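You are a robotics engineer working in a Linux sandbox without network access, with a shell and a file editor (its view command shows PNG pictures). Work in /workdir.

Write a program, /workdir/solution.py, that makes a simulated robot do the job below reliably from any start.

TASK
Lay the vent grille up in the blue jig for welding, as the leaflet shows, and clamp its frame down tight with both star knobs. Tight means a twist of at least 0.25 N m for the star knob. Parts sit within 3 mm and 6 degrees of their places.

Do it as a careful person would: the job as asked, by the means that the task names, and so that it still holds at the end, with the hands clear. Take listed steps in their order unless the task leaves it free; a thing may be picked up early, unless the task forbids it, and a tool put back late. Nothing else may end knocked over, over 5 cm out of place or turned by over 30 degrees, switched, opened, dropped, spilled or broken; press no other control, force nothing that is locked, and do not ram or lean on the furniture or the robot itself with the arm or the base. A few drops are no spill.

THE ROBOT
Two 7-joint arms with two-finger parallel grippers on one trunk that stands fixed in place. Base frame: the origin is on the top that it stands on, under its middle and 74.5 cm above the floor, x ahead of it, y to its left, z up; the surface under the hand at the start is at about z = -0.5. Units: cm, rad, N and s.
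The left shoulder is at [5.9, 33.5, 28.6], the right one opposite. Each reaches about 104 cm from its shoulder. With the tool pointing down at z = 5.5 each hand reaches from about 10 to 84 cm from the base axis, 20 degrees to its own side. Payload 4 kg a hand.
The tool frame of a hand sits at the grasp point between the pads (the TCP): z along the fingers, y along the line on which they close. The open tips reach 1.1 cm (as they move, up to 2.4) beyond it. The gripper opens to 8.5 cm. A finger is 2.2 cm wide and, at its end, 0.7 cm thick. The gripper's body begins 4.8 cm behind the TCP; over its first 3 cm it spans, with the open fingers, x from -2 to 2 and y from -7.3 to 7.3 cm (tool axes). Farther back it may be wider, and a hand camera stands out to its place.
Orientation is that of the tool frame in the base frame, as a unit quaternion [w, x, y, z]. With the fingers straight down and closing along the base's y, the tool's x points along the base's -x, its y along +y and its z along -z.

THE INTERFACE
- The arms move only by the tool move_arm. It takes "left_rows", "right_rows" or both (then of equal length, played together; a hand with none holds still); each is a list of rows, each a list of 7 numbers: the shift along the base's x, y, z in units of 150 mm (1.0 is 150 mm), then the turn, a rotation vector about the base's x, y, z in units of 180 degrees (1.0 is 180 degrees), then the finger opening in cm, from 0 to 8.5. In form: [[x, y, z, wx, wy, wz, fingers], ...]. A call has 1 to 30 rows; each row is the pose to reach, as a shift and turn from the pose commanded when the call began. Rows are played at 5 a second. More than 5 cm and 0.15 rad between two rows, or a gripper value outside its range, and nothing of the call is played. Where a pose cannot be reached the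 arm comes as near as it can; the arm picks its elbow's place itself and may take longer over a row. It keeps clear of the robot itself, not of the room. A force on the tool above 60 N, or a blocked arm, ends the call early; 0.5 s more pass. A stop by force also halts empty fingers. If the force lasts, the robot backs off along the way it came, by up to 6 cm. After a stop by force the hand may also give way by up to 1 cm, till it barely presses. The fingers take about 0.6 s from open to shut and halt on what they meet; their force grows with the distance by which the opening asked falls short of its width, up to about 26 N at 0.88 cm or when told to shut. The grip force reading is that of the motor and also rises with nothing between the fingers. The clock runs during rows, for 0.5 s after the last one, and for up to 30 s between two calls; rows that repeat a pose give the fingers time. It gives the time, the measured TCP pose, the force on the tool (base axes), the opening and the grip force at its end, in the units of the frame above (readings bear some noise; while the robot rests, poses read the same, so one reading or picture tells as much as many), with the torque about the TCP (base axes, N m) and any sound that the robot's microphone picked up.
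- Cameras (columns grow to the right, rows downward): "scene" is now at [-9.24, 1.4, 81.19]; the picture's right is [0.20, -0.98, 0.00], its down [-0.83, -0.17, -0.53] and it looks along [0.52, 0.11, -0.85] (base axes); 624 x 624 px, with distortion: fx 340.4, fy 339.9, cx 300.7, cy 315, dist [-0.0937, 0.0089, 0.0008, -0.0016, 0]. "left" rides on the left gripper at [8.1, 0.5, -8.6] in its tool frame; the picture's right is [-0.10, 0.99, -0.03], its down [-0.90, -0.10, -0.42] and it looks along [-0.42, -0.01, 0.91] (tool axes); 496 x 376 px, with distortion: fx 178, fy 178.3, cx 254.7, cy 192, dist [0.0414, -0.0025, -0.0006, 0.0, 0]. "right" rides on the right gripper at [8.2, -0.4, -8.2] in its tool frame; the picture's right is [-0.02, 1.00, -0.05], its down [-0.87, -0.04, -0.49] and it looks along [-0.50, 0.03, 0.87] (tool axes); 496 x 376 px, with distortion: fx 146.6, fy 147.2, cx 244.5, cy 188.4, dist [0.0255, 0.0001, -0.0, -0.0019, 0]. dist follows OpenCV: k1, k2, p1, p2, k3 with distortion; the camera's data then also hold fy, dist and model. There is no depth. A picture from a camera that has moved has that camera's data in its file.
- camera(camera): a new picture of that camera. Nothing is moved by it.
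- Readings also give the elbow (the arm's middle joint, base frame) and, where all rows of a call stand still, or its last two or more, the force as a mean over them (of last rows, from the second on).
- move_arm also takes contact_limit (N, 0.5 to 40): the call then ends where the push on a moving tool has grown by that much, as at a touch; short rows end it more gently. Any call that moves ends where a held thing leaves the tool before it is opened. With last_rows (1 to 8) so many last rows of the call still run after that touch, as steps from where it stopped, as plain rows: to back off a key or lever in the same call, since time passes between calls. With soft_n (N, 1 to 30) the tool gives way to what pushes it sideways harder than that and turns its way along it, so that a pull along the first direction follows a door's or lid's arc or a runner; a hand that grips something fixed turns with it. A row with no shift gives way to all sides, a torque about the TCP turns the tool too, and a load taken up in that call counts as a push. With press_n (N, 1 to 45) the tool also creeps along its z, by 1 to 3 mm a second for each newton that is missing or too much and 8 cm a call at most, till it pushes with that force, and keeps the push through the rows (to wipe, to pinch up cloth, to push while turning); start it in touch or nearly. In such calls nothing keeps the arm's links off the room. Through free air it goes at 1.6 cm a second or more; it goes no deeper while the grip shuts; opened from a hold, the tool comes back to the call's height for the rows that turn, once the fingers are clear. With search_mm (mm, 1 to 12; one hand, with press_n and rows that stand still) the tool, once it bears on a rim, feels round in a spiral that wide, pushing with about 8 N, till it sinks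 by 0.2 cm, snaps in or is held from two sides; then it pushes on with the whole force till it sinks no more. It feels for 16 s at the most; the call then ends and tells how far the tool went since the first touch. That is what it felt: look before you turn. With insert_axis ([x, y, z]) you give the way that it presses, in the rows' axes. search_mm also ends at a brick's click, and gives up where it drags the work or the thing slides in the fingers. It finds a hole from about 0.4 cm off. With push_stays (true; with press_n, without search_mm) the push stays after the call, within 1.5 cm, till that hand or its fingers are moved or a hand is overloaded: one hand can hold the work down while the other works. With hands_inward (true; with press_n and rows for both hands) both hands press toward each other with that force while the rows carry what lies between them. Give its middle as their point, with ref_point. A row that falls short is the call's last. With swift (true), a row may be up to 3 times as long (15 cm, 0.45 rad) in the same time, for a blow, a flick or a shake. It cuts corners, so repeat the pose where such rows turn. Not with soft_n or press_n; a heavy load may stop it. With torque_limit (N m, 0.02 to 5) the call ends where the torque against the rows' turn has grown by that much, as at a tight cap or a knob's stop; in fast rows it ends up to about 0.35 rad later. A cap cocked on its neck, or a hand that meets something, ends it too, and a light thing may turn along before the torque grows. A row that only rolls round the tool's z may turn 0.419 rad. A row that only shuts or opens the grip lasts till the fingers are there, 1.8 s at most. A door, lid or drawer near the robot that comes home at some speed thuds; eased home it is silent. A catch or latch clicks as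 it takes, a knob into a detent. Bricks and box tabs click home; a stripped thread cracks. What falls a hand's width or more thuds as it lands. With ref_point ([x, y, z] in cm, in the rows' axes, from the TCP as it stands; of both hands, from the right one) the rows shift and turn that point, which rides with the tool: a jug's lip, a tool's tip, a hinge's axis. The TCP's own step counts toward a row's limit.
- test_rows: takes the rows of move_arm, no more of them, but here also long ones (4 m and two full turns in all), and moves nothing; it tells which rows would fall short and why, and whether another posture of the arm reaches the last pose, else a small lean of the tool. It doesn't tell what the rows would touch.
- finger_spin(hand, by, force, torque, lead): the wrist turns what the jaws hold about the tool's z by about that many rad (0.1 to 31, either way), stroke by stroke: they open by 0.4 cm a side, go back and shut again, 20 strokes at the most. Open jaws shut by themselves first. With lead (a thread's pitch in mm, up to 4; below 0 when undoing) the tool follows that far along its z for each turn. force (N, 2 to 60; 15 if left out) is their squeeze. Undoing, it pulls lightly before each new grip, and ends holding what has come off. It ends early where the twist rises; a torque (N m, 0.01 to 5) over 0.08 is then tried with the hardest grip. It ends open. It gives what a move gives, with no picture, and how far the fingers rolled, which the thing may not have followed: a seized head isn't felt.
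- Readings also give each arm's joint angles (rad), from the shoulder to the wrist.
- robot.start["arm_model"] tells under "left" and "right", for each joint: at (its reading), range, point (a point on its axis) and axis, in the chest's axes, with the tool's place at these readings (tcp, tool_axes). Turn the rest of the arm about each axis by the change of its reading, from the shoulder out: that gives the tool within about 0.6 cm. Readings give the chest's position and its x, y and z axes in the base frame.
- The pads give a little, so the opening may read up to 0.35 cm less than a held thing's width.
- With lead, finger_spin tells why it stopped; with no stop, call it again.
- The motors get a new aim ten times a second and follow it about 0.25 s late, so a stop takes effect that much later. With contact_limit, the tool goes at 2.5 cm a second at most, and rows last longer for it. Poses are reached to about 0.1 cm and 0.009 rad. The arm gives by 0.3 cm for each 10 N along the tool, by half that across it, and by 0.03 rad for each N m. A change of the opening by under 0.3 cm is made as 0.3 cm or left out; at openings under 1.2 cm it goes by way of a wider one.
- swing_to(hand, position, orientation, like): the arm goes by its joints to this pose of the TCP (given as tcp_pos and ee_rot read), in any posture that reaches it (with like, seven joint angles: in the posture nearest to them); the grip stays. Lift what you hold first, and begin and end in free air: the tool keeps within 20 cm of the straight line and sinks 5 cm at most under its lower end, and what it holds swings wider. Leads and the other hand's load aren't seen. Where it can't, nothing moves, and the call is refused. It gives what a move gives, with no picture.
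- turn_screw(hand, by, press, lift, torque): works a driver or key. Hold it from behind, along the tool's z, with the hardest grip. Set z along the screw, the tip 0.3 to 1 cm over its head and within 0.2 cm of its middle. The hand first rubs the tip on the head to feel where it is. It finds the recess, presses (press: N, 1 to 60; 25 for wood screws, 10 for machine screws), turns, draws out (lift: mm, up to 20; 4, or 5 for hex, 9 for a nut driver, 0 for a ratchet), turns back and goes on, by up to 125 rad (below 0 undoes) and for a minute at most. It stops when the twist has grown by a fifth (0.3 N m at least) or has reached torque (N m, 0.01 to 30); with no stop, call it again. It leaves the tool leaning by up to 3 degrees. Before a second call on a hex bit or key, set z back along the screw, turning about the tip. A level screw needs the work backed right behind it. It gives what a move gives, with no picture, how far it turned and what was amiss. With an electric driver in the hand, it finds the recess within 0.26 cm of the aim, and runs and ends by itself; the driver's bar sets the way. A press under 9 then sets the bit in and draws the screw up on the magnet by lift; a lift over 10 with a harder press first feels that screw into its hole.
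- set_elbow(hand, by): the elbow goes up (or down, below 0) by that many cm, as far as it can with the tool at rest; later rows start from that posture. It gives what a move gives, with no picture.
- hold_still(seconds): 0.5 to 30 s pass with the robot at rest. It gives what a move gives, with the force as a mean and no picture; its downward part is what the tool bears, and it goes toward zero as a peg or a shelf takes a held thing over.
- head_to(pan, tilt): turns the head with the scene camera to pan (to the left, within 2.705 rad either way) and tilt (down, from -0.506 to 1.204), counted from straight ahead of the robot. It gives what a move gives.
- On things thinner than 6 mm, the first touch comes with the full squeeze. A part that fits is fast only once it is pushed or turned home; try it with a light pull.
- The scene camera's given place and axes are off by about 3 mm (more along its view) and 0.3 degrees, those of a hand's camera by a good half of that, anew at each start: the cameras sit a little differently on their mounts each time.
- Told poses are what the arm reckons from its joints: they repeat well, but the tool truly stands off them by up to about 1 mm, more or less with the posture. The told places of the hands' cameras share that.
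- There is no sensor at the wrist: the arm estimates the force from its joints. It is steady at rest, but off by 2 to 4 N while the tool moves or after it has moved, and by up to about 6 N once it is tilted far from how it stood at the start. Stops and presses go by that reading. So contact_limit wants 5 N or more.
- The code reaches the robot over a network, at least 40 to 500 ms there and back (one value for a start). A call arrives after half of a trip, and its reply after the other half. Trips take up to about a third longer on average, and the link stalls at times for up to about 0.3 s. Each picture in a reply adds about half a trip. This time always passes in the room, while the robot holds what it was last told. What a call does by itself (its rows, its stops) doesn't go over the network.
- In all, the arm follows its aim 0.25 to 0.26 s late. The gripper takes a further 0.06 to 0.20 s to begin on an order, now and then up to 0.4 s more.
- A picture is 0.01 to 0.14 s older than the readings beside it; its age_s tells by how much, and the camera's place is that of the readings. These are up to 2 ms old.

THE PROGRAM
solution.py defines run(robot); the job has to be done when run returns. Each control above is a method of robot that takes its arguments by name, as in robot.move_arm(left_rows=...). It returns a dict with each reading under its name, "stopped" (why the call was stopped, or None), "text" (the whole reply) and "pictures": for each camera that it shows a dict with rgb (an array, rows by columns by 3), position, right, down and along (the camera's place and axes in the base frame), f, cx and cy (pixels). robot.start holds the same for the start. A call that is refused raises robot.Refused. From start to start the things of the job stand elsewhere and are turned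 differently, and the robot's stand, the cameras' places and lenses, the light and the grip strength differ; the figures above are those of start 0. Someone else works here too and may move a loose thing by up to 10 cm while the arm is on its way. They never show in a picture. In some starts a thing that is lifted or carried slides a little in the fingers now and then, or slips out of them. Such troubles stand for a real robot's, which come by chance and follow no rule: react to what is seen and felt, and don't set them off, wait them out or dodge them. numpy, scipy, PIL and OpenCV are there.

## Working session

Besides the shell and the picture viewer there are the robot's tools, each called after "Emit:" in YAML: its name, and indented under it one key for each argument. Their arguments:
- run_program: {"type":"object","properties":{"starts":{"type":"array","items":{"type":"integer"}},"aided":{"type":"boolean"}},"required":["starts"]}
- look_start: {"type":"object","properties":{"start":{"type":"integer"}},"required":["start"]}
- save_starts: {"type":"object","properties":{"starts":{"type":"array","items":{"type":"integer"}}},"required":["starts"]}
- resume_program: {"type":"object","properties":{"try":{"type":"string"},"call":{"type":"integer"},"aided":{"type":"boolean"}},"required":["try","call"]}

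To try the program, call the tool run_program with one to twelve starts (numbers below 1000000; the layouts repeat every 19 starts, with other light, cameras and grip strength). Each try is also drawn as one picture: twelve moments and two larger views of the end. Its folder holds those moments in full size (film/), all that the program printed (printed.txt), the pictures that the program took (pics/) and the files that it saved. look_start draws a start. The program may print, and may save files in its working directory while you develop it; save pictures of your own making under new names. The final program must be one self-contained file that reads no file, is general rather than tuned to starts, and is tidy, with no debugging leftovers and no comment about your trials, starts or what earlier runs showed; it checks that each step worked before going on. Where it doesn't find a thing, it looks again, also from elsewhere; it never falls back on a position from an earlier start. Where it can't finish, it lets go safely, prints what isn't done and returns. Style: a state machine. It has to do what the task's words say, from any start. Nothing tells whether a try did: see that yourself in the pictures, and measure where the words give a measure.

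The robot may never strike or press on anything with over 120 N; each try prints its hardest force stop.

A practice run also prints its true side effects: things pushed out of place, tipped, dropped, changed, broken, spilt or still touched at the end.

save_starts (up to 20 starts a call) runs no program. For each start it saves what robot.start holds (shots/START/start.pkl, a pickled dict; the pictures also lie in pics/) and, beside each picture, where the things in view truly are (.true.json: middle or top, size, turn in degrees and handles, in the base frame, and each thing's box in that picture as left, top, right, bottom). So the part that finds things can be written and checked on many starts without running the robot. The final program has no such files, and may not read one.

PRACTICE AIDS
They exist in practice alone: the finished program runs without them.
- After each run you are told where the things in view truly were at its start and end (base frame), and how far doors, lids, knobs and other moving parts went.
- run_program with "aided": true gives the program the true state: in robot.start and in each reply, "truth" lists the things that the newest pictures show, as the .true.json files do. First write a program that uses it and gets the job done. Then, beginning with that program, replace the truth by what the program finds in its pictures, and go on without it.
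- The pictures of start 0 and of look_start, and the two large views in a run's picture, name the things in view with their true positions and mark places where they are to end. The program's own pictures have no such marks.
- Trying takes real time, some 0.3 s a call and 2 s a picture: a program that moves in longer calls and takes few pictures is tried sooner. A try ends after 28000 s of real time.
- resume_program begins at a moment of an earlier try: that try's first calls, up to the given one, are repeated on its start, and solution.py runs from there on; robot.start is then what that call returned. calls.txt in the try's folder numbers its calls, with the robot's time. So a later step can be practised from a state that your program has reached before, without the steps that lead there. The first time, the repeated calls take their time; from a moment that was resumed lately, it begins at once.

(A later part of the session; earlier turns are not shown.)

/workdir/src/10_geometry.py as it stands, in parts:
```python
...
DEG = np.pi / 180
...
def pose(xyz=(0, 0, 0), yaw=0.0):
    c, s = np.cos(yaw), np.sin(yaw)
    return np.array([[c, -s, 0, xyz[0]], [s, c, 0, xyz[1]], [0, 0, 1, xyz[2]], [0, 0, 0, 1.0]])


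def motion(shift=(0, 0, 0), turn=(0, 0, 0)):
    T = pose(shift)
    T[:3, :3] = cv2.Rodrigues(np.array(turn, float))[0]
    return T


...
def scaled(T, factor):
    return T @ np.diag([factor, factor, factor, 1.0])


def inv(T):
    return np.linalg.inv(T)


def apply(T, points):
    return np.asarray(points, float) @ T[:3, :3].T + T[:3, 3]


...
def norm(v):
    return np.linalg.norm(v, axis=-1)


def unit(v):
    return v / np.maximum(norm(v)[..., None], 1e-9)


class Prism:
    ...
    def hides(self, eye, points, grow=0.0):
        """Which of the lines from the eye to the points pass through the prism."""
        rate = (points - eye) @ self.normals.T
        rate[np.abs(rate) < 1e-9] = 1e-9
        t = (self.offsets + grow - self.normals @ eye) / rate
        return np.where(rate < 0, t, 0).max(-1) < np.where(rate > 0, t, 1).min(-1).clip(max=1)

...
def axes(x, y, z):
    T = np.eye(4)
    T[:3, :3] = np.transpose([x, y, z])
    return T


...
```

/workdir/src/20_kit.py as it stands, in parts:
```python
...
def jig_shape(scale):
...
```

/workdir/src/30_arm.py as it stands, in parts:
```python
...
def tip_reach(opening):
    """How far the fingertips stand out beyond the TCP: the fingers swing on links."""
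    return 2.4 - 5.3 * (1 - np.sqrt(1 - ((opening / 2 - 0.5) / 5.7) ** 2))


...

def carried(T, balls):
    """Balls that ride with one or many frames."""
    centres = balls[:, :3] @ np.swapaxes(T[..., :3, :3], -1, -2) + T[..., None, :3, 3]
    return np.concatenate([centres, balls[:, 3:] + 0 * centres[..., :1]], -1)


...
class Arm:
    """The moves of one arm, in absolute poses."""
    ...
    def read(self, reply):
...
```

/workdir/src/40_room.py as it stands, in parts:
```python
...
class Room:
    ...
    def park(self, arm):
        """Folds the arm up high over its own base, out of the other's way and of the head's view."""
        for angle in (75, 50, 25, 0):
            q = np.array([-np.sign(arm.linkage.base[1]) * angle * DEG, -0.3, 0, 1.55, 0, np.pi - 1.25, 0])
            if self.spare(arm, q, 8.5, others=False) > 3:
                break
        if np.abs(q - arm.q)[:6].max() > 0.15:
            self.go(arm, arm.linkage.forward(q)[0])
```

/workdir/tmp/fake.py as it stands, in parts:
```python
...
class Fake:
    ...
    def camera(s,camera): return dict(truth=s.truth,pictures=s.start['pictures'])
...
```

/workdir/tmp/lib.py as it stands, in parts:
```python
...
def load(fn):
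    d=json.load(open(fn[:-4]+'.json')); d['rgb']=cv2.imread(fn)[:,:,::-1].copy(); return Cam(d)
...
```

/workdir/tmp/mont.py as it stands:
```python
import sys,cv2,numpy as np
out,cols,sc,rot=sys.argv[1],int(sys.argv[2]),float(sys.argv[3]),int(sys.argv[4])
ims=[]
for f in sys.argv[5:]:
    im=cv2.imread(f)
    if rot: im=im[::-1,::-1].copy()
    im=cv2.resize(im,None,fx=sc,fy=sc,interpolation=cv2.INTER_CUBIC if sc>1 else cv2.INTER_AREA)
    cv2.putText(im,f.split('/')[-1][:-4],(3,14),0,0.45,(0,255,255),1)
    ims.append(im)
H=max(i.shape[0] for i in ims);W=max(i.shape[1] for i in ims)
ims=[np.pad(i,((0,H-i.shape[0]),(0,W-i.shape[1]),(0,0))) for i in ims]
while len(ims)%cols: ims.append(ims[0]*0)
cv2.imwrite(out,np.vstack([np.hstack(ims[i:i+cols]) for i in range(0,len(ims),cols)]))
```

Emit:
resume_program:
  try: "007_start1"
  call: 133
  aided: true

```text
start 1: the program ran to its end; ended at 710 s after 198 calls; force stops 0; side effects: none; picture: runs/008_start1/film.png
truly, at the start (base frame, cm): long frame tube middle [39.3, 35.4, 0.9], turned -7.0 degrees; short frame tube middle [30.4, 48.9, 0.9], turned -148.0 degrees; long notched bar middle [19.6, -24.1, 2.0], turned 162.0 degrees; clamp bar middle [52.7, 15.6, 0.4], turned -16.0 degrees; long frame tube middle [40.3, 63.5, 0.9], turned 156.0 degrees; short frame tube middle [56.5, 48.8, 0.9], turned 166.0 degrees; long notched bar middle [18.5, -27.4, 2.0], turned 162.0 degrees; clamp bar middle [61.5, 32.4, 0.4], turned 28.0 degrees; short notched bar middle [22.9, -14.1, 2.0], turned 162.0 degrees; short notched bar middle [21.8, -17.4, 2.0], turned 162.0 degrees; short notched bar middle [20.7, -20.7, 2.0], turned 162.0 degrees; gilt ring middle [69.8, 35.7, 0.9], turned 179.0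 degrees; gilt ring middle [55.4, 22.0, 0.9], turned 116.0 degrees; gilt ring middle [52.2, -3.2, 0.9], turned 35.0 degrees; gilt ring middle [48.0, -14.3, 0.9], turned 8.0 degrees; star knob middle [53.6, -24.7, 1.1], turned -59.0 degrees
truly, at the end (base frame, cm): long frame tube middle [44.9, 7.5, 1.8], turned 79.0 degrees; short frame tube middle [37.7, 22.3, 1.8], turned 168.0 degrees; long notched bar middle [31.9, 10.1, 1.8], turned 78.0 degrees; clamp bar middle [31.9, -6.4, 3.3], turned 79.0 degrees; long frame tube middle [25.1, 11.4, 1.8], turned 79.0 degrees; short frame tube middle [32.5, -3.5, 1.8], turned -11.0 degrees; long notched bar middle [38.0, 8.8, 1.8], turned 78.0 degrees; clamp bar middle [57.8, 36.4, 0.4], turned 22.0 degrees; short notched bar middle [24.0, -12.5, 2.2], turned 180.0 degrees; short notched bar middle [36.2, 15.5, 1.8], turned -11.0 degrees; short notched bar middle [33.7, 3.3, 1.8], turned -11.0 degrees; gilt ring middle [69.8, 35.7, 0.9], turned 179.0 degrees; gilt ring middle [30.7, 19.9, 1.8], turned -10.0 degrees; gilt ring middle [42.9, 17.4, 1.8], turned -15.0 degrees; gilt ring middle [27.1, 1.5, 1.8], turned -12.0 degrees; star knob middle [31.8, -6.3, 5.2], turned -111.0 degrees
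 (5, 0, 0, 0) 652.0
 before (array([-5.7 , 14.2 ,  4.08]), np.float64(69.0), 0)
 down None [-0.06 -0.01  0.02]
 grip 2.88 30.7 [-2.3  0.1  6.5] (array([-5.79, 14.18,  3.89]), np.float64(69.3), 0)
 lift None 2.64 [-2.1 -0.5  1. ]
 hover 2.59 [-0.02  0.03  0.05] (array([ -0.09, -32.15,  -1.11]), np.float64(80.4), 0) 
 insert stopped in row 8 (right hand): the force on the tool changed by as much as was asked; the commanded pose now lies on the row's line, as far along as the tool got [-0.02 -0.01  0.86] [-1.6  0.  -0.6] (array([ -0.06, -32.13,   0.2 ]), np.float64(80.5), 0)
clock: 691.2
left_tcp_pos: [10.69, 49.75, 47.72]
left_ee_rot: [0.0, 0.794, 0.608, 0.0]
left_wrist_force: [-1.6, -2.3, 0.3]
left_mean force: [-1.55, -2.28, 0.32]
left_torque: [0.44, -0.11, -0.1]
left_opening: 3.19
left_finger_force: 0.2
left_joint angles: [-1.25, -0.302, 0.031, 1.552, 0.01, 1.89, -0.024]
left_elbow: [1.5, 21.29, 68.79]
right_tcp_pos: [38.18, 25.28, 7.8]
right_ee_rot: [0.0, 0.775, 0.632, 0.001]
right_wrist_force: [-0.5, -0.9, 1.4]
right_mean force: [-0.46, -0.95, 1.33]
right_torque: [0.22, 0.05, -0.08]
right_opening: 0.0
right_finger_force: 24.7
right_joint angles: [0.922, 1.105, -0.431, 0.827, 0.403, 1.272, 0.119]
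right_elbow: [29.09, -3.48, 47.71]
chest position: [0.01, -0.0, 28.56]
chest axes: [[1.0, 0.0, 0.0], [0.0, 1.0, 0.0], [0.0, 0.0, 1.0]]
head pan, tilt: [0.101, 1.051]
fingers rolled: 0.524
strokes: 1
stopped: the grip shut on nothing
(array([ -0.06, -32.13,   0.2 ]), np.float64(80.5), 0)
clock: 693.4
left_tcp_pos: [10.69, 49.75, 47.72]
left_ee_rot: [0.0, 0.794, 0.608, 0.0]
left_wrist_force: [-1.6, -2.3, 0.4]
left_mean force: [-1.54, -2.28, 0.36]
left_torque: [0.44, -0.11, -0.08]
left_opening: 3.19
left_finger_force: 0.0
left_joint angles: [-1.25, -0.302, 0.031, 1.552, 0.01, 1.89, -0.024]
left_elbow: [1.5, 21.29, 68.79]
right_tcp_pos: [38.18, 25.28, 7.8]
right_ee_rot: [0.0, 0.775, 0.632, 0.001]
right_wrist_force: [-0.4, -1.0, 1.4]
right_mean force: [-0.45, -0.95, 1.33]
right_torque: [0.25, 0.05, -0.1]
right_opening: 0.0
right_finger_force: 25.1
right_joint angles: [0.922, 1.105, -0.431, 0.827, 0.403, 1.272, 0.119]
right_elbow: [29.09, -3.48, 47.71]
chest position: [0.01, -0.0, 28.56]
chest axes: [[1.0, 0.0, 0.0], [0.0, 1.0, 0.0], [0.0, 0.0, 1.0]]
head pan, tilt: [0.101, 1.051]
fingers rolled: 0.0
strokes: 0
stopped: the jaws are shut, and hold nothing
(array([ -0.06, -32.13,   0.2 ]), np.float64(80.5), 0)
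 end (array([ -0.06, -32.13,   0.2 ]), np.float64(80.5), 0)
```

```bash
cd /workdir; sed 's/np.float64//g; s/array//g' runs/008_start1/printed.txt | grep -v -E '^(left_|chest|head|right_(elbow|joint|mean|ee))| down| lift' | cut -c1-420 | head -105
```

```text
dict_keys(['stopped', 'text', 'clock', 'left_tcp_pos', 'left_ee_rot', 'left_wrist_force', 'left_torque', 'left_opening', 'left_finger_force', 'left_joint angles', 'left_elbow', 'right_tcp_pos', 'right_ee_rot', 'right_wrist_force', 'right_torque', 'right_opening', 'right_finger_force', 'right_joint angles', 'right_elbow', 'chest position', 'chest axes', 'head pan, tilt', 'stopped (right hand)', 'truth', 'pictures', 'a
 9, -0.024, 2.281, 0.012, 0.595, -0.812]
stopped (right hand): the held thing left the tool; the commanded pose is now the measured one
.024, 2.281, 0.012, 0.595, -0.813]
[{'name': 'short notched bar', 'centre': [24.0, -12.5, 2.2], 'size': [18.0, 0.5, 1.9], 'yaw': 180.0, 'tilt': 9, 'foot_top_z': [-0.1, 4.5]}, {'name': 'short notched bar', 'centre': [21.8, -17.4, 2.0], 'size': [18.0, 0.5, 1.9], 'yaw': 162.0, 'tilt': 0, 'foot_top_z': [1.1, 3.0]}, {'name': 'short notched bar', 'centre': [20.7, -20.8, 2.0], 'size': [18.0, 0.5, 1.9], 'yaw': 162.0, 'tilt': 0, 'foot_top_z': [1.1, 3.0]}]
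== short notched bar 0 right (1, -1.2, 15, 0) 229.0
 before (([ 0.  ,  0.  , -0.04]), (0.0), 0)
 grip 0.48 28.9 [-2.3  0.2  2.5] (([-0.02, -0.03, -0.  ]), (-0.0), 0)
 hover 0.48 [-0.03 -0.02 -0.05] (([-0.18, -0.02,  0.  ]), (0.5), 0) 
 insert None [ 0.    0.02 -0.03] [-2.4 -0.2  3. ] (([-0.1 , -0.03, -0.04]), (0.5), 0)
 end (([-0.1 , -0.03, -0.04]), (0.5), 0)
== short notched bar 1 right (1, -1.2, 15, 0) 256.0
 before (([ 0.  ,  0.  , -0.04]), (0.0), 0)
 grip 0.48 28.5 [-1.2  1.1  1.6] (([-0.04, -0.  , -0.03]), (-0.0), 0)
 hover 0.48 [-0.01  0.01 -0.01] (([-0.18, -0.06, -0.04]), (0.6), 0) 
 insert None [-0.01  0.06  0.  ] [-0.5 -1.7  1.4] (([-0.2 ,  0.06, -0.04]), (0.5), 0)
 end (([-0.2 ,  0.06, -0.04]), (0.5), 0)
no plan short notched bar
== gilt ring 0 right (21, 0, 0, 0) 287.0
 before (([ 0.  , -0.  ,  0.03]), (0.0), 0)
 grip 5.47 31.0 [-2.3 -0.2  1.1] (([-0.01,  0.04,  0.03]), (-0.2), 0)
 hover 5.47 [ 0.02 -0.01 -0.06] (([-0.09, -0.1 ,  0.02]), (-0.4), 0) 
 insert None [0.02 0.01 1.21] [-2.4 -0.4 -0.1] (([-0.09, -0.01,  1.26]), (-0.5), 0)
 end (([ 0.01,  0.01, -0.04]), (-0.5), 0)
== gilt ring 1 left (21, 0, 0, 0) 229.0
 before (([0.  , 0.  , 0.03]), (0.0), 0)
 grip 5.47 30.5 [-1.8 -1.2  0.4] (([-0.02, -0.01,  0.02]), (0.2), 0)
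 hover 5.47 [-0.01  0.06  0.02] (([ 0.01, -0.05,  0.04]), (0.5), 0) 
 insert None [-0.    0.    1.15] [-3.2 -0.4 -1.5] (([ 0.02, -0.09,  1.16]), (1.5), 12)
 end (([-0.12,  0.08, -0.04]), (1.5), 0)
== gilt ring 2 right (15, 0, 0, 0) 322.4
 before (([0.  , 0.  , 0.03]), (0.0), 0)
 grip 5.47 30.5 [-3.   0.8 -0.6] (([-0.08,  0.04,  0.07]), (-0.0), 0)
 hover 0.0 [-0.01 -0.01 -0.04] (([-0.01, 12.43, -2.4 ]), (89.6), 0) 
 insert None [ 0.   -0.04  1.23] [-1.9 -0.6  1.6] (([ 0.01, 12.44, -0.04]), (89.5), 0)
 end (([ 0.01, 12.44, -0.04]), (89.5), 0)
== gilt ring 3 right (15, 0, 0, 0) 383.8
 before (([ 0.  , -0.  ,  0.03]), (0.0), 0)
 grip 5.47 30.9 [-2.1  0.5 -0.3] (([-0.05,  0.05,  0.04]), (-0.1), 0)
 hover 5.47 [-0.  0. -0.] (([-0.1 , -0.04, -0.14]), (-3.2), 0) 
 insert None [-0.01  0.02  1.19] [-2.4  0.5 -0.1] (([-0.11,  0.06,  1.06]), (-3.5), 0)
 end (([-0.11,  0.06, -0.04]), (-3.5), 0)
== clamp bar 0 left (0, 0, 0, 0) 357.4
 before (([-0.  ,  0.  ,  0.01]), (0.0), 0)
 grip 2.33 31.3 [-1.6 -0.8  0.2] (([-0.01,  0.03,  0.02]), (-0.0), 0)
 hover 2.33 [-0.    0.03  0.04] (([-0.07,  0.02,  0.06]), (0.4), 0) 
 insert None [-0.01  0.   -0.03] [-1.4 -2.4  0.9] (([-0.02, -0.06, -0.  ]), (0.5), 0)
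 end (([-0.02, -0.06, -0.  ]), (0.5), 0)
== clamp bar 1 left (1, 0, 15, 0) 459.4
 before (([ 0.  , -0.  ,  0.01]), (0.0), 0)
 grip 0.0 24.4 [-1.4 -1.8  0. ] (([-1.35,  5.26, -0.05]), (-6.2), 0)
 hover 0.0 [ 0.01  0.01 -0.03] (([ 14.83, -16.97,  -5.08]), (-56.7), 0) 
 insert stopped in row 9 (left hand): the force on the tool changed by as much as was asked; the commanded pose now lies on the row's line, as far along as the tool got [-0.05 -0.06  1.41] [-2.  -2.   1.7] (([ 14.89, -16.93,  -2.9 ]), (-56.5), 0)
 end (([ 14.89, -16.93,  -2.9 ]), (-56.5), 0)
== star knob 0 right (5, 0, 0, 0) 460.5
 before (([-0.  ,  0.  , -0.02]), (0.0), 0)
 grip 3.53 30.6 [-3.  -1.3  0.6] (([-0.06, -0.09, -0.04]), (0.1), 0)
 hover 3.53 [-0.03 -0.   -0.01] (([ 0.  , -0.03,  0.01]), (0.6), 0) 
 insert stopped in row 7 (right hand): the force on the tool changed by as much as was asked; the commanded pose now lies on the row's line, as far along as the tool got [-0.02  0.05  0.71] [-2.   0.   1.5] (([-0.06,  0.06,  0.7 ]), (0.5), 0)
clock: 586.7
right_tcp_pos: [31.84, -6.35, 7.68]
right_wrist_force: [-0.6, -0.8, 0.4]
right_torque: [0.11, 0.08, 0.01]
right_opening: 5.21
right_finger_force: 0.1
fingers rolled: 14.312
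strokes: 6
(([-0.06,  0.06,  0.4 ]), (80.5), 0)
clock: 646.6
right_tcp_pos: [31.8, -6.35, 7.55]
right_wrist_force: [-0.7, 0.2, 1.1]
right_torque: [-0.07, -0.13, 0.22]
right_opening: 5.21
right_finger_force: 0.1
fingers rolled: 12.566
strokes: 5
(([-0.06,  0.06,  0.2 ]), (80.5), 0)
 end (([-0.06,  0.06,  0.2 ]), (80.5), 0)
== star knob 1 right (5, 0, 0, 0) 652.0
 before (([-5.7 , 14.2 ,  4.08]), (69.0), 0)
 grip 2.88 30.7 [-2.3  0.1  6.5] (([-5.79, 14.18,  3.89]), (69.3), 0)
 hover 2.59 [-0.02  0.03  0.05] (([ -0.09, -32.15,  -1.11]), (80.4), 0) 
 insert stopped in row 8 (right hand): the force on the tool changed by as much as was asked; the commanded pose now lies on the row's line, as far along as the tool got [-0.02 -0.01  0.86] [-1.6  0.  -0.6] (([ -0.06, -32.13,   0.2 ]), (80.5), 0)
clock: 691.2
right_tcp_pos: [38.18, 25.28, 7.8]
right_wrist_force: [-0.5, -0.9, 1.4]
right_torque: [0.22, 0.05, -0.08]
right_opening: 0.0
right_finger_force: 24.7
fingers rolled: 0.524
strokes: 1
stopped: the grip shut on nothing
(([ -0.06, -32.13,   0.2 ]), (80.5), 0)
clock: 693.4
right_tcp_pos: [38.18, 25.28, 7.8]
right_wrist_force: [-0.4, -1.0, 1.4]
right_torque: [0.25, 0.05, -0.1]
right_opening: 0.0
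right_finger_force: 25.1
fingers rolled: 0.0
strokes: 0
stopped: the jaws are shut, and hold nothing
(([ -0.06, -32.13,   0.2 ]), (80.5), 0)
 end (([ -0.06, -32.13,   0.2 ]), (80.5), 0)
```

View /workdir/runs/008_start1/film.png

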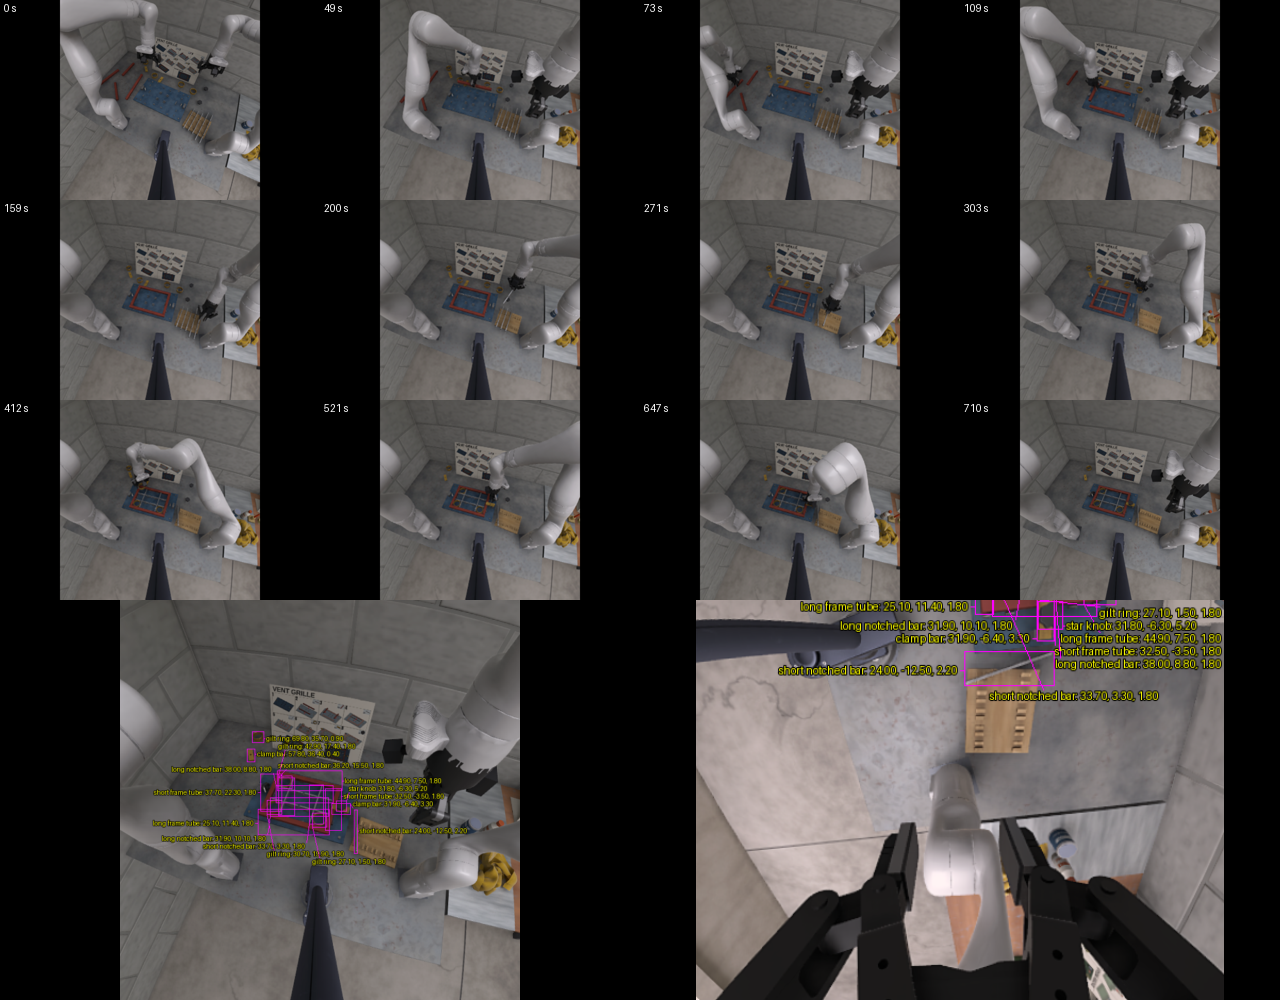

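```bash
cd /workdir; grep -E 'right_(joint|elbow)' runs/008_start1/printed.txt | head -6; ls runs/008_start1/pics | grep png | tr '\n' ' '; echo; ls runs/007_start1/pics | grep png | tr '\n' ' '; A=($(ls runs/007_start1/pics/*t.png)); B=($(ls runs/008_start1/pics/*t.png)); echo ${#A[@]} ${#B[@]}; python3 tmp/mont.py tmp/o.png 4 0.9 0 ${A[4]} ${A[14]} ${A[22]} ${A[24]} ${B[-48]} ${B[-38]} ${B[-36]} ${B[-18]} ${B[-16]} ${B[-10]} ${B[-8]} ${B[-1]}
```

```text
dict_keys(['stopped', 'text', 'clock', 'left_tcp_pos', 'left_ee_rot', 'left_wrist_force', 'left_torque', 'left_opening', 'left_finger_force', 'left_joint angles', 'left_elbow', 'right_tcp_pos', 'right_ee_rot', 'right_wrist_force', 'right_torque', 'right_opening', 'right_finger_force', 'right_joint angles', 'right_elbow', 'chest position', 'chest axes', 'head pan, tilt', 'stopped (right hand)', 'truth', 'pictures', 'arm_model']) clock: 229.0
right_elbow: [14.21, -25.4, 69.21]
right_elbow: [14.21, -25.4, 69.21]
head pan, tilt: [0.101, 1.051] dict_keys(['stopped', 'text', 'clock', 'left_tcp_pos', 'left_ee_rot', 'left_wrist_force', 'left_mean force', 'left_torque', 'left_opening', 'left_finger_force', 'left_joint angles', 'left_elbow', 'right_tcp_pos', 'right_ee_rot', 'right_wrist_force', 'right_mean force', 'right_torque', 'right_opening', 'right_finger_force', 'right_joint angles', 'right_elbow', 'chest position', 'chest axes', 'head pan, tilt', 'truth', 'pictures'])
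right_joint angles: [1.41, 0.639, 0.876, 2.101, -0.745, 0.742, -3.039]
right_elbow: [10.89, -8.0, 62.11]
164_right.png 165_scene.png 168_right.png 171_right.png 176_right.png 178_right.png 181_right.png 182_scene.png 185_right.png 188_right.png 194_right.png 196_right.png 200_right.png 201_scene.png 202_scene.png 205_right.png 209_right.png 213_right.png 215_right.png 218_right.png 219_scene.png 225_left.png 229_left.png 234_left.png 236_left.png 239_left.png 240_scene.png 247_right.png 251_right.png 256_right.png 258_right.png 261_right.png 262_scene.png 265_right.png 268_right.png 274_right.png 276_right.png 279_right.png 280_scene.png 288_left.png 292_left.png 296_left.png 298_left.png 301_left.png 302_scene.png 307_left.png 310_left.png 315_left.png 317_left.png 320_left.png 321_scene.png 328_right.png 331_right.png 336_right.png 338_right.png 341_right.png 344_right.png 347_right.png 348_scene.png 352_right.png 355_right.png 360_right.png 362_right.png 365_right.png 367_right.png 370_right.png 
000_left.png 000_right.png 000_scene.png 008_scene.png 010_scene.png 012_scene.png 014_scene.png 019_left.png 023_left.png 028_left.png 030_left.png 034_left.png 035_scene.png 041_left.png 045_left.png 053_left.png 055_left.png 059_left.png 060_scene.png 066_left.png 070_left.png 076_left.png 078_left.png 082_left.png 083_scene.png 086_left.png 090_left.png 096_left.png 098_left.png 102_left.png 103_scene.png 111_right.png 115_right.png 121_right.png 123_right.png 127_right.png 128_scene.png 132_right.png 136_right.png 142_right.png 144_right.png 147_right.png 148_scene.png 152_right.png 155_right.png 34 55
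```

View /workdir/tmp/o.png

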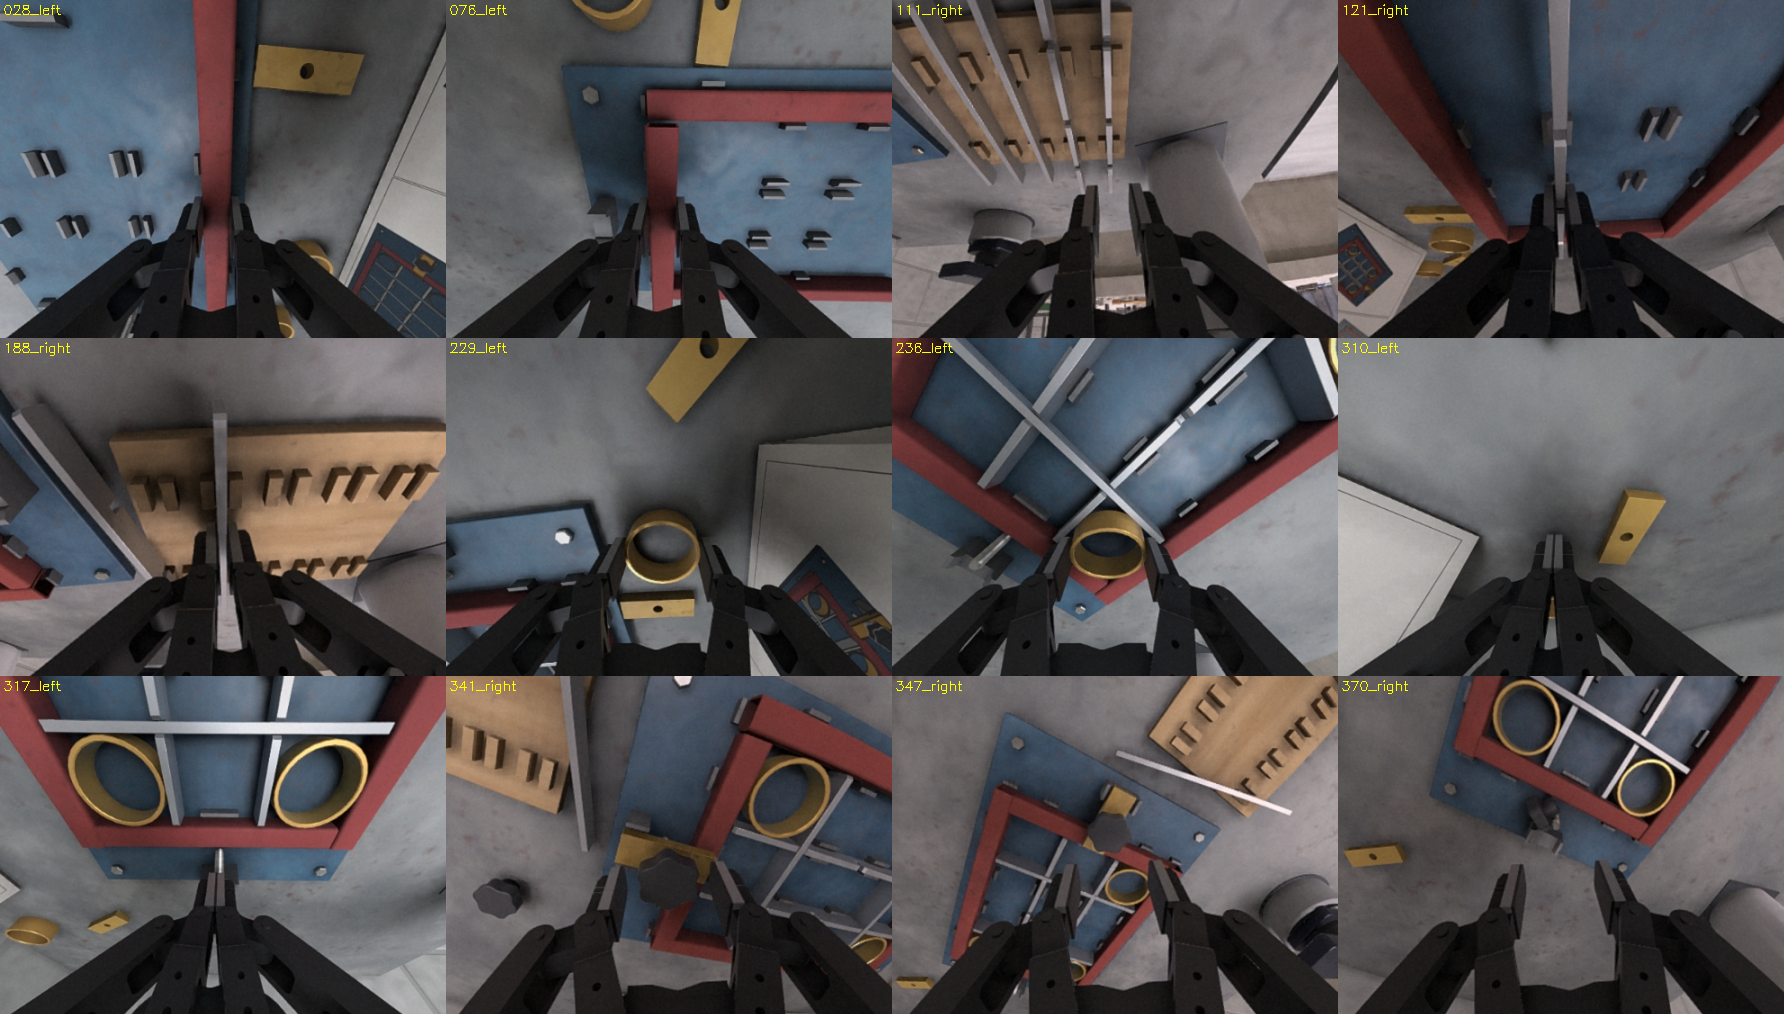

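```bash
cd /workdir; cat > src/35_vision.py <<'EOF'


# ---------------------------------------------------------------- seeing

# Each hue as a mix of red, green and blue that is 0 on grey.
HUES = {'red': (1, -1.4, 0.4), 'gold': (-0.5, 1.5, -1), 'blue': (-1, 0, 1)}
BALL = unit(np.array([p for p in itertools.product((-1, 0, 1), repeat=3) if any(p)], float))


def ramp(value, low, high):
    return np.clip((value - low) / (high - low), 0, 1)


def sample(image, pixels):
    pixels = np.float32(pixels).clip(-9, 9999)
    flat = pixels.reshape(len(pixels), -1, 2)
    values = cv2.remap(image, flat, None, cv2.INTER_LINEAR, borderMode=cv2.BORDER_REPLICATE)
    return values.reshape(pixels.shape[:-1] + image.shape[2:])


class View:
    """One picture, with the place of its camera and the pixels that the robot itself hides."""

    def __init__(self, picture, mount=np.eye(4), white=(1, 1, 1)):
        u, _, vt = np.linalg.svd(np.transpose([picture['right'], picture['down'], picture['along']]))
        self.told = pose(picture['position']) @ axes(*(u @ vt).T)
        self.T = self.told @ mount
        self.focal = np.array([picture['f'], picture.get('fy', picture['f'])])
        self.centre = np.array([picture['cx'], picture['cy']])
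        self.dist = np.array(picture.get('dist', np.zeros(5)), float)
        self.rgb = np.float32(picture['rgb'] / np.array(white))
        self.clear = np.pad(np.ones(np.array(self.rgb.shape[:2]) - 4, np.float32), 2)

    def pixels(self, local):
        x, y = np.moveaxis(local[..., :2] / np.maximum(local[..., 2:], 1e-3), -1, 0)
        k1, k2, p1, p2, k3 = self.dist
        r = np.minimum(x * x + y * y, 6)
        g = 1 + r * (k1 + r * (k2 + r * k3)) + np.clip(2 * (p1 * y + p2 * x), -0.1, 0.1)
        return np.stack([x * g + p2 * r, y * g + p1 * r], -1) * self.focal + self.centre

    def project(self, points):
        return self.pixels(apply(inv(self.T), points))

    def cover(self, corners, mask=None):
        """Blanks the pixels of a convex body."""
        local = apply(inv(self.T), corners)
        pixels = self.pixels(local[local[:, 2] > 0.2 * norm(local)])
        if len(pixels) > 2:
            cv2.fillConvexPoly(self.clear if mask is None else mask, cv2.convexHull(np.int32(pixels.round())), 0)

    def hue(self, colour, rgb=None):
        rgb = cv2.GaussianBlur(self.rgb, (0, 0), 0.7) if rgb is None else rgb
        return rgb @ np.float32(HUES[colour]) / (rgb.mean(-1) + 8)

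    def outline(self, shape, T, creases, hiders):
        """Which of the shape's edge points show when it lies at T in the camera's frame."""
        eye, pixels = inv(T)[:3, 3], self.pixels(apply(T, shape.points))
        toward = unit(eye - shape.points)
        first, second = (shape.face1 * toward).sum(1), (shape.face2 * toward).sum(1)
        shown = first * second < 0
        if creases:
            shown |= (np.minimum(first, second) > 0) & ((shape.face1 * shape.face2).sum(1) < 0.8)
        k = np.flatnonzero(shown & (sample(self.clear, pixels) > 0.99))
        beside = shape.points[k] + 0.03 * (shape.face1[k] + shape.face2[k])
        hidden = np.zeros(len(k), bool)
        for solid in shape.solids:
            hidden |= solid.hides(eye, beside, -0.01)
        for solid in hiders:
            hidden |= solid.hides(self.T[:3, 3], apply(self.T @ T, beside), -0.1)
        return k[~hidden]

    def edges(self, shape, colour, placing, x, span, hiders):
        """Across each edge point that shows: its pixels' change with x, and how much of an edge each offset has."""
        T = placing(x, self)
        k = self.outline(shape, T, colour not in HUES, hiders)
        offsets = np.arange(-span - 3, span + 3.1, 0.5)
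        if not len(k):
            return np.zeros((0, len(x))), np.zeros((0, len(offsets) - 12))
        points = shape.points[k]
        pixels = self.pixels(apply(T, points))
        along = unit(self.pixels(apply(T, points + 0.01 * shape.tangents[k])) - pixels)
        across = along[:, ::-1] * (-1, 1)
        outward = self.pixels(apply(T, points + 0.01 * (shape.face1[k] + shape.face2[k]))) - pixels
        across *= np.where((outward * across).sum(1) < 0, -1, 1)[:, None]
        slopes = [((self.pixels(apply(placing(x + 0.01 * step, self), points)) - pixels) * across).sum(1) / 0.01
                  for step in np.eye(len(x))]
        line = pixels[:, None] + across[:, None] * offsets[:, None]
        rgb = np.mean([sample(self.rgb, line + step * along[:, None]) for step in (-1.5, -0.5, 0.5, 1.5)], 0)
        if colour in HUES:
            rise = -2 * ndimage.gaussian_filter1d(self.hue(colour, rgb), 2, 1, order=1)
            rise *= np.where((colour == 'blue') & (points[:, 2] > 0.01), -1, 1)[:, None]
            strength = np.maximum(rise, 0) / 0.05
        else:
            level = ndimage.gaussian_filter1d(rgb.mean(-1), 12, 1) + 15
            strength = 2 * norm(ndimage.gaussian_filter1d(rgb, 1.5, 1, order=1)) / level / 0.07
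        strength *= ndimage.minimum_filter1d(sample(self.clear, line), 5, 1)
        return np.transpose(slopes), (strength ** 1.5 / (1 + strength ** 1.5))[:, 6:-6]


def likeliest(slopes, evidence, x, share):
    """The step from x, of about share in each number, that puts the edge points on most evidence."""
    rows, middle = np.arange(len(slopes)), evidence.shape[1] // 2

    def ranked(steps, table):
        columns = np.clip(np.rint(2 * steps @ slopes.T).astype(int) + middle, 0, 2 * middle)
        return steps[np.argsort(0.3 * ((x + steps) ** 2).sum(1) - table[rows, columns].sum(1))]

    table = np.pad(evidence[:, 1:-1], ((0, 0), (1, 1)))
    wide = np.maximum(table, ndimage.gaussian_filter1d(ndimage.maximum_filter1d(table, 1 + middle // 8, 1), 1 + middle / 16, 1))
    tries = np.random.default_rng(0).normal(size=(4000, len(x))) * np.linspace(0, 1.5, 4000)[:, None] ** 0.3 * share
    ways = np.linalg.eigh(slopes.T @ slopes)[1].T[::-1]
    scan = np.sinh(np.linspace(-2.5, 2.5, 61))[:, None] / 6
    ends = []
    for step in [tries[0], *ranked(tries, wide)[:7]]:
        for reach, which in ((2.5, wide), (1.0, wide), (2.5, table), (0.4, table)):
            for way in ways:
                step = ranked(step + scan * way * reach * share, which)[0]
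        ends.append(step)
    return ranked(np.array(ends), table)[0]


def match(shape, colour, views, placing, count, hiders=()):
    """Fits count numbers, each of about 1 at most, so that the shape, put by placing(numbers, view) into
    each camera's frame, lies on the pictures' edges. Also gives the share of edge points that found an
    edge, and what is left of each number's doubt."""
    x, span = np.zeros(count), 0
    for share in (0, 1.0, 0.4, 0, 0):
        found = [view.edges(shape, colour, placing, x, span if share else 4, hiders) for view in views]
        slopes, evidence = (np.vstack(part) for part in zip(*found))
        if len(slopes) < 12:
            return x, 0.0, np.ones(count)
        if not span:
            span = int(np.clip(2.5 * np.percentile(norm(slopes), 90), 4, 50))
        elif share:
            x = x + likeliest(slopes, evidence, x, share)
        else:
            peak = 3 + (evidence[:, 3:-3] * np.exp(-(np.arange(-5, 6) / 9) ** 2)
                        * (evidence == ndimage.maximum_filter1d(evidence, 3, 1))[:, 3:-3]).argmax(1)
            before, height, after = (evidence[np.arange(len(peak)), peak + i] for i in (-1, 0, 1))
            offset = (peak - 8 + (before - after) / np.minimum(before - 2 * height + after, -1e-6) / 2) / 2
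            trust, step = ramp(height, 0.15, 0.5) * (height >= np.maximum(before, after)), np.zeros(count)
            for _ in range(6):
                weight = trust / (1 + ((offset - slopes @ step) / 0.9) ** 2) ** 2
                normal = slopes.T * weight @ slopes + np.eye(count)
                step = np.linalg.solve(normal, slopes.T @ (weight * offset) - x)
            x = x + step
    return x, np.mean(trust * (np.abs(offset - slopes @ step) < 1.2)), np.sqrt(np.diag(inv(normal)))
EOF
cat > tmp/off.py <<'EOF'
import glob,json,pickle,sys,time
for f in sorted(glob.glob('/workdir/src/*.py')): exec(compile(open(f).read(),f,'exec'))
np.set_printoptions(precision=3,suppress=True,linewidth=200)
def pic(fn):
    d=json.load(open(fn[:-4]+'.json')); d['rgb']=cv2.imread(fn)[:,:,::-1].copy(); return d
def overlay(v,items,k=2,gain=None):
    im=v.rgb*(gain or 110/np.median(v.rgb))*(0.6+0.4*v.clear[...,None])+(1-v.clear[...,None])*np.array([0,25,0])
    im=cv2.resize(np.clip(im,0,255).astype(np.uint8),None,fx=k,fy=k,interpolation=cv2.INTER_CUBIC)
    for shape,T,cr in items:
        i=v.outline(shape,inv(v.T)@T,cr,())
        for u in (v.project(apply(T,shape.points[i]))+.5)*k: im[int(u[1]),int(u[0])]=(0,255,255)
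    return im
def sheet(ims,cols,fn='/workdir/tmp/o.png'):
    H=max(i.shape[0] for i in ims);W=max(i.shape[1] for i in ims)
    ims=[np.pad(i if i.ndim==3 else np.dstack([i]*3),((0,H-i.shape[0]),(0,W-i.shape[1]),(0,0))) for i in ims]
    while len(ims)%cols: ims.append(ims[0]*0)
    cv2.imwrite(fn,np.vstack([np.hstack(ims[i:i+cols]) for i in range(0,len(ims),cols)])[...,::-1])
EOF
cat >> src/30_arm.py <<'EOF'
EOF
python3 - <<'EOF'
s=open('/workdir/src/30_arm.py').read()
s=s.replace('''def carried(''','''def finger_hulls(opening):
    """Corners of convex bodies in the tool frame that take in what the hand hides from its camera."""
    y, z = opening / 2, tip_reach(opening)
    pad = [(1.2, y - 0.08, z + 0.1), (1.2, y + 0.9, z + 0.1), (1.2, y + 1.5, z - 0.8), (1.2, y - 0.08, z - 4), (1.2, y + 1.7, z - 4)]
    links = [(1.5, y + 0.1, z - 3.6), (1.5, y + 3.2, z - 3.8), (2.0, y + 0.1, z - 4.6), (2.0, 0.5, -7.5), (2.0, 7.6, -8.5),
             (1.5, 6.3 + 0.15 * opening, -6.0)]
    palm = [(2.3, 3.8, -4.6), (2.3, -3.8, -4.6), (3.8, 3.8, -9.0), (3.8, -3.8, -9.0)]
    return [np.vstack([np.array(hull) * (1, side, 1), np.array(hull) * (-1, side, 1)])
            for hull in (pad, links, palm) for side in (1, -1)]


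def carried(''')
open('/workdir/src/30_arm.py','w').write(s)
s=open('/workdir/src/40_room.py').read()
s=s.replace("-np.sign(arm.linkage.base[1]) * angle * DEG","np.sign(arm.linkage.base[1] * arm.linkage.axes[0, 2]) * angle * DEG")
open('/workdir/src/40_room.py','w').write(s)
EOF
cd tmp; cat runs 2>/dev/null; cat ../runs/008_start1/pics/229_left.json; ls ../runs/008_start1/pics | head -4; cat > t.py <<'EOF'
from off import *
st=pickle.load(open('../shots/1/start.pkl','rb'))
class R: start=st
rel={s:inv(View(st['pictures'][s]).told)@Arm(R,s).T for s in('left','right')}
def V(fn,op,mount=np.eye(4)):
    p=pic(fn); side='left' if 'left' in fn else 'right'
    v=View(p,mount,(1.04,.98,.98) if side=='right' else (1,1,1))
    for h in finger_hulls(op): v.cover(apply(v.told@rel[side],h))
    return v
jig=jig_shape(1); print(len(jig.points))
allv=[V(f'../runs/005_start1/pics/{n:03d}_right.png',8.5) for n in (6,8,11,14,16,18,21,25,29,31,34,37,40)]
sp=np.array([.5,.5,.5,.008,.012,.15,.15,.2,.003,.003,.003])
def placing(x,v):
    x=x*sp; return inv(v.told@motion(x[5:8],x[8:]))@scaled(pose(np.array([34.87,9.1,.4])+x[:3],-11.28*DEG+x[3]),.976+x[4])
for vs in (allv,allv[:4],allv[:6]):
    t=time.time(); x,s,d=match(jig,'blue',vs,placing,11); print(x*sp+[34.87,9.1,.4,-11.28*DEG,.976,0,0,0,0,0,0],s,d*sp,time.time()-t)
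    if vs is allv: X=x*sp
M=motion(X[5:8],X[8:]); J=scaled(pose(np.array([34.87,9.1,.4])+X[:3],-11.28*DEG+X[3]),.976+X[4])
for v in allv: v.T=v.told@M
sheet([overlay(allv[0],[(jig,J,0)],1.5),overlay(allv[4],[(jig,J,0)],1.5),overlay(V('../runs/007_start1/pics/076_left.png',1.92),[(jig,J,0)],1.5),overlay(V('../runs/008_start1/pics/188_right.png',.48,M),[(jig,J,0)],1.5)],2)
EOF
python3 t.py
```

```text
{"position": [58.29, 29.2, 11.29], "right": [0.9481, -0.3179, 0.005], "down": [-0.2945, -0.8725, 0.3899], "along": [-0.1197, -0.3712, -0.9209], "f": 179.8, "cx": 247.9, "cy": 188.2, "fy": 180.0, "dist": [0.0099, -0.0004, 0.0011, -0.0003, 0], "model": "radial", "age_s": 0.029}164_right.json
164_right.png
165_scene.json
165_scene.png
4412
[35.062  9.428  0.844 -0.201  0.974 -0.15   0.061 -0.177 -0.002  0.001 -0.001] 0.7131451 [0.002 0.003 0.008 0.    0.    0.005 0.009 0.006 0.    0.    0.   ] 3.5200610160827637
[35.068  9.436  0.583 -0.201  0.976 -0.102 -0.033 -0.013 -0.003 -0.001 -0.001] 0.7881051 [0.003 0.005 0.282 0.003 0.01  0.02  0.082 0.162 0.001 0.001 0.003] 1.3870365619659424
[35.061  9.435  0.904 -0.2    0.973 -0.172  0.102 -0.217 -0.002  0.002 -0.001] 0.7894093 [0.003 0.003 0.018 0.    0.    0.01  0.017 0.016 0.001 0.    0.   ] 1.9653432369232178
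```

View /workdir/tmp/o.png

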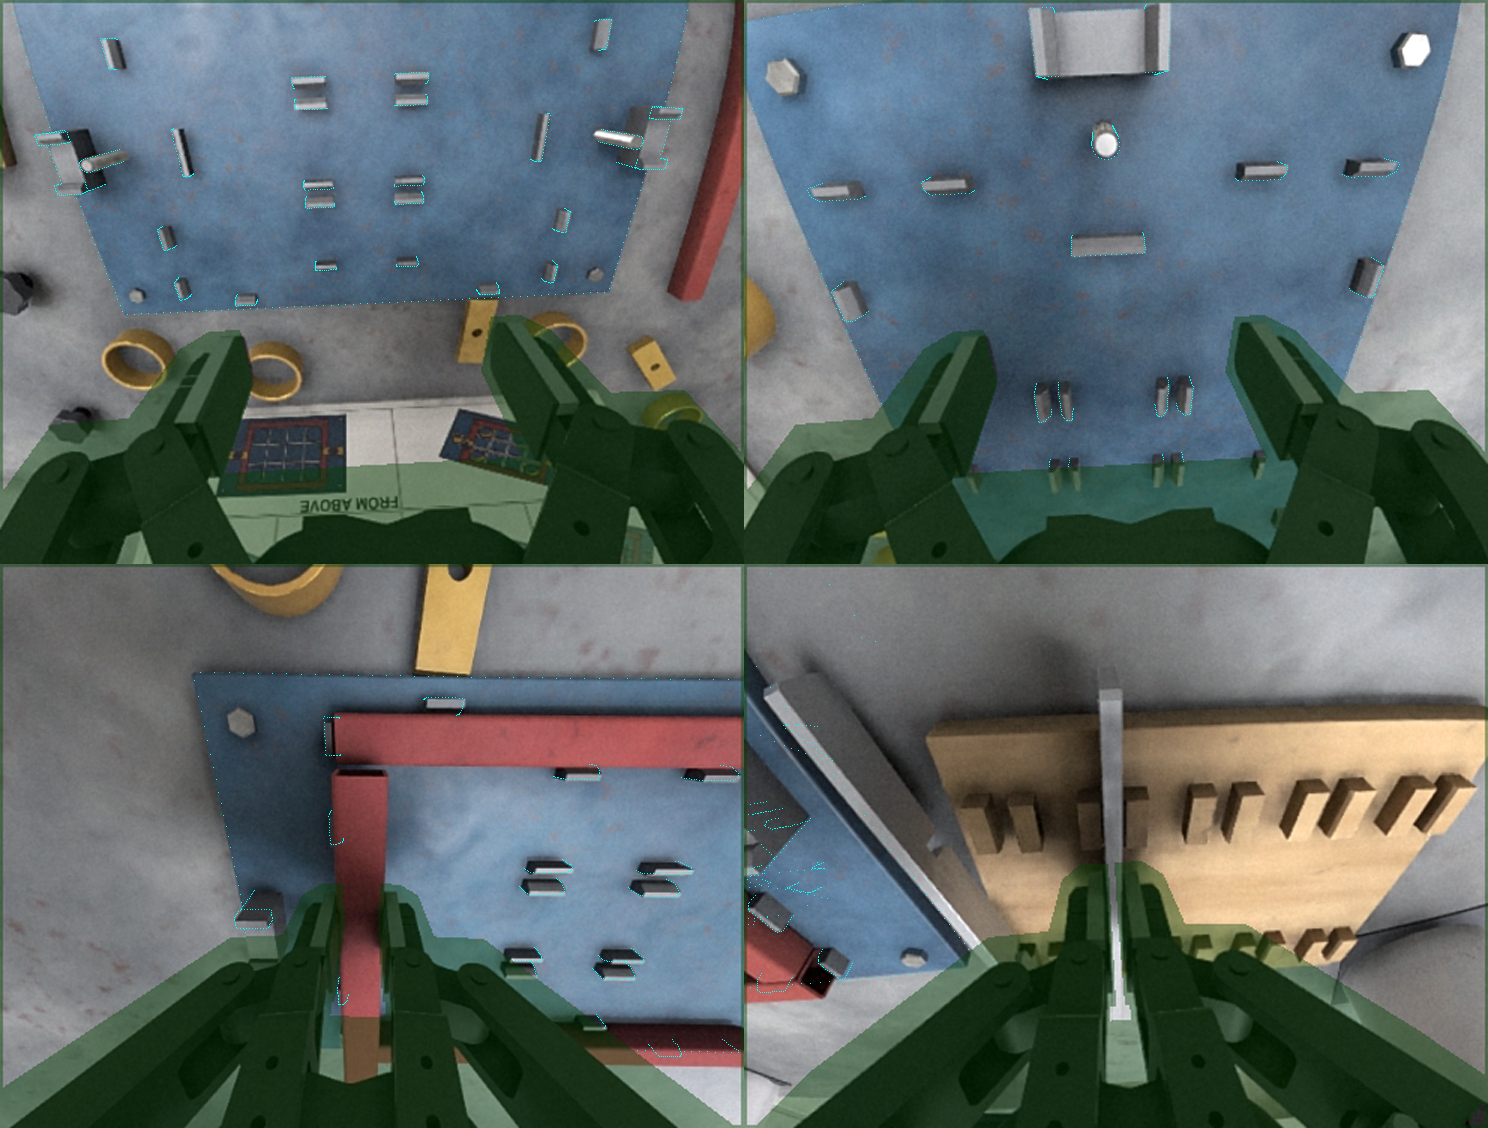

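```bash
cd /workdir; python3 - <<'EOF'
s=open('src/35_vision.py').read()
s=s.replace('''        r = np.minimum(x * x + y * y, 6)
        g = 1 + r * (k1 + r * (k2 + r * k3)) + np.clip(2 * (p1 * y + p2 * x), -0.1, 0.1)
        return np.stack([x * g + p2 * r, y * g + p1 * r], -1) * self.focal + self.centre
''','''        r = np.minimum(x * x + y * y, 5)
        g = 1 + r * (k1 + r * (k2 + r * k3)) + np.clip(2 * (p1 * y + p2 * x), -0.1, 0.1)
        return (np.stack([x * g + p2 * r, y * g + p1 * r], -1) * self.focal + self.centre).clip(-5000, 5000)
''').replace("pixels = np.float32(pixels).clip(-9, 9999)\n    flat = pixels","flat = np.float32(pixels)")
open('src/35_vision.py','w').write(s)
s=open('src/30_arm.py').read()
a=s.index("    pad = [(1.2, y - 0.08"); b=s.index("    return [np.vstack([np.array(hull)")
s=s[:a]+'''    pad = [(1.15, y, z + 0.1), (1.15, y + 0.8, z + 0.1), (1.15, y + 1.35, z - 0.8), (1.15, y, z - 4), (1.15, y + 1.5, z - 4)]
    links = [(1.4, y + 0.1, z - 3.7), (1.4, y + 3.0, z - 4.1), (1.9, y + 0.1, z - 4.8), (1.9, 0.7, -7.5), (1.9, 6.5, -8.5),
             (1.4, 5.5 + 0.22 * opening, -6.5)]
    palm = [(2.0, 3.8, -5.6), (2.0, -3.8, -5.6), (3.8, 3.8, -9.0), (3.8, -3.8, -9.0)]
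'''+s[b:]
open('src/30_arm.py','w').write(s)
EOF
cd tmp; cat ../runs/008_start1/pics/188_right.json; ls ../runs/008_start1/pics/18*; cat ../runs/008_start1/pics/185_right.json
```

```text
{"position": [32.87, -20.89, 10.15], "right": [-0.3416, -0.9392, 0.0351], "down": [-0.6891, 0.2757, 0.6702], "along": [-0.6391, 0.2047, -0.7413], "f": 234.3, "cx": 240.3, "cy": 182.8, "fy": 234.3, "dist": [-0.018, -0.0159, 0.0001, -0.0011, 0], "model": "radial", "age_s": 0.02}../runs/008_start1/pics/181_right.json
../runs/008_start1/pics/181_right.png
../runs/008_start1/pics/182_scene.json
../runs/008_start1/pics/182_scene.png
../runs/008_start1/pics/185_right.json
../runs/008_start1/pics/185_right.png
../runs/008_start1/pics/188_right.json
../runs/008_start1/pics/188_right.png
{"position": [32.9, -20.9, 18.18], "right": [-0.3406, -0.9395, 0.0346], "down": [-0.6899, 0.2748, 0.6697], "along": [-0.6387, 0.2043, -0.7418], "f": 234.3, "cx": 240.3, "cy": 182.8, "fy": 234.3, "dist": [-0.018, -0.0159, 0.0001, -0.0011, 0], "model": "radial", "age_s": 0.017}
```

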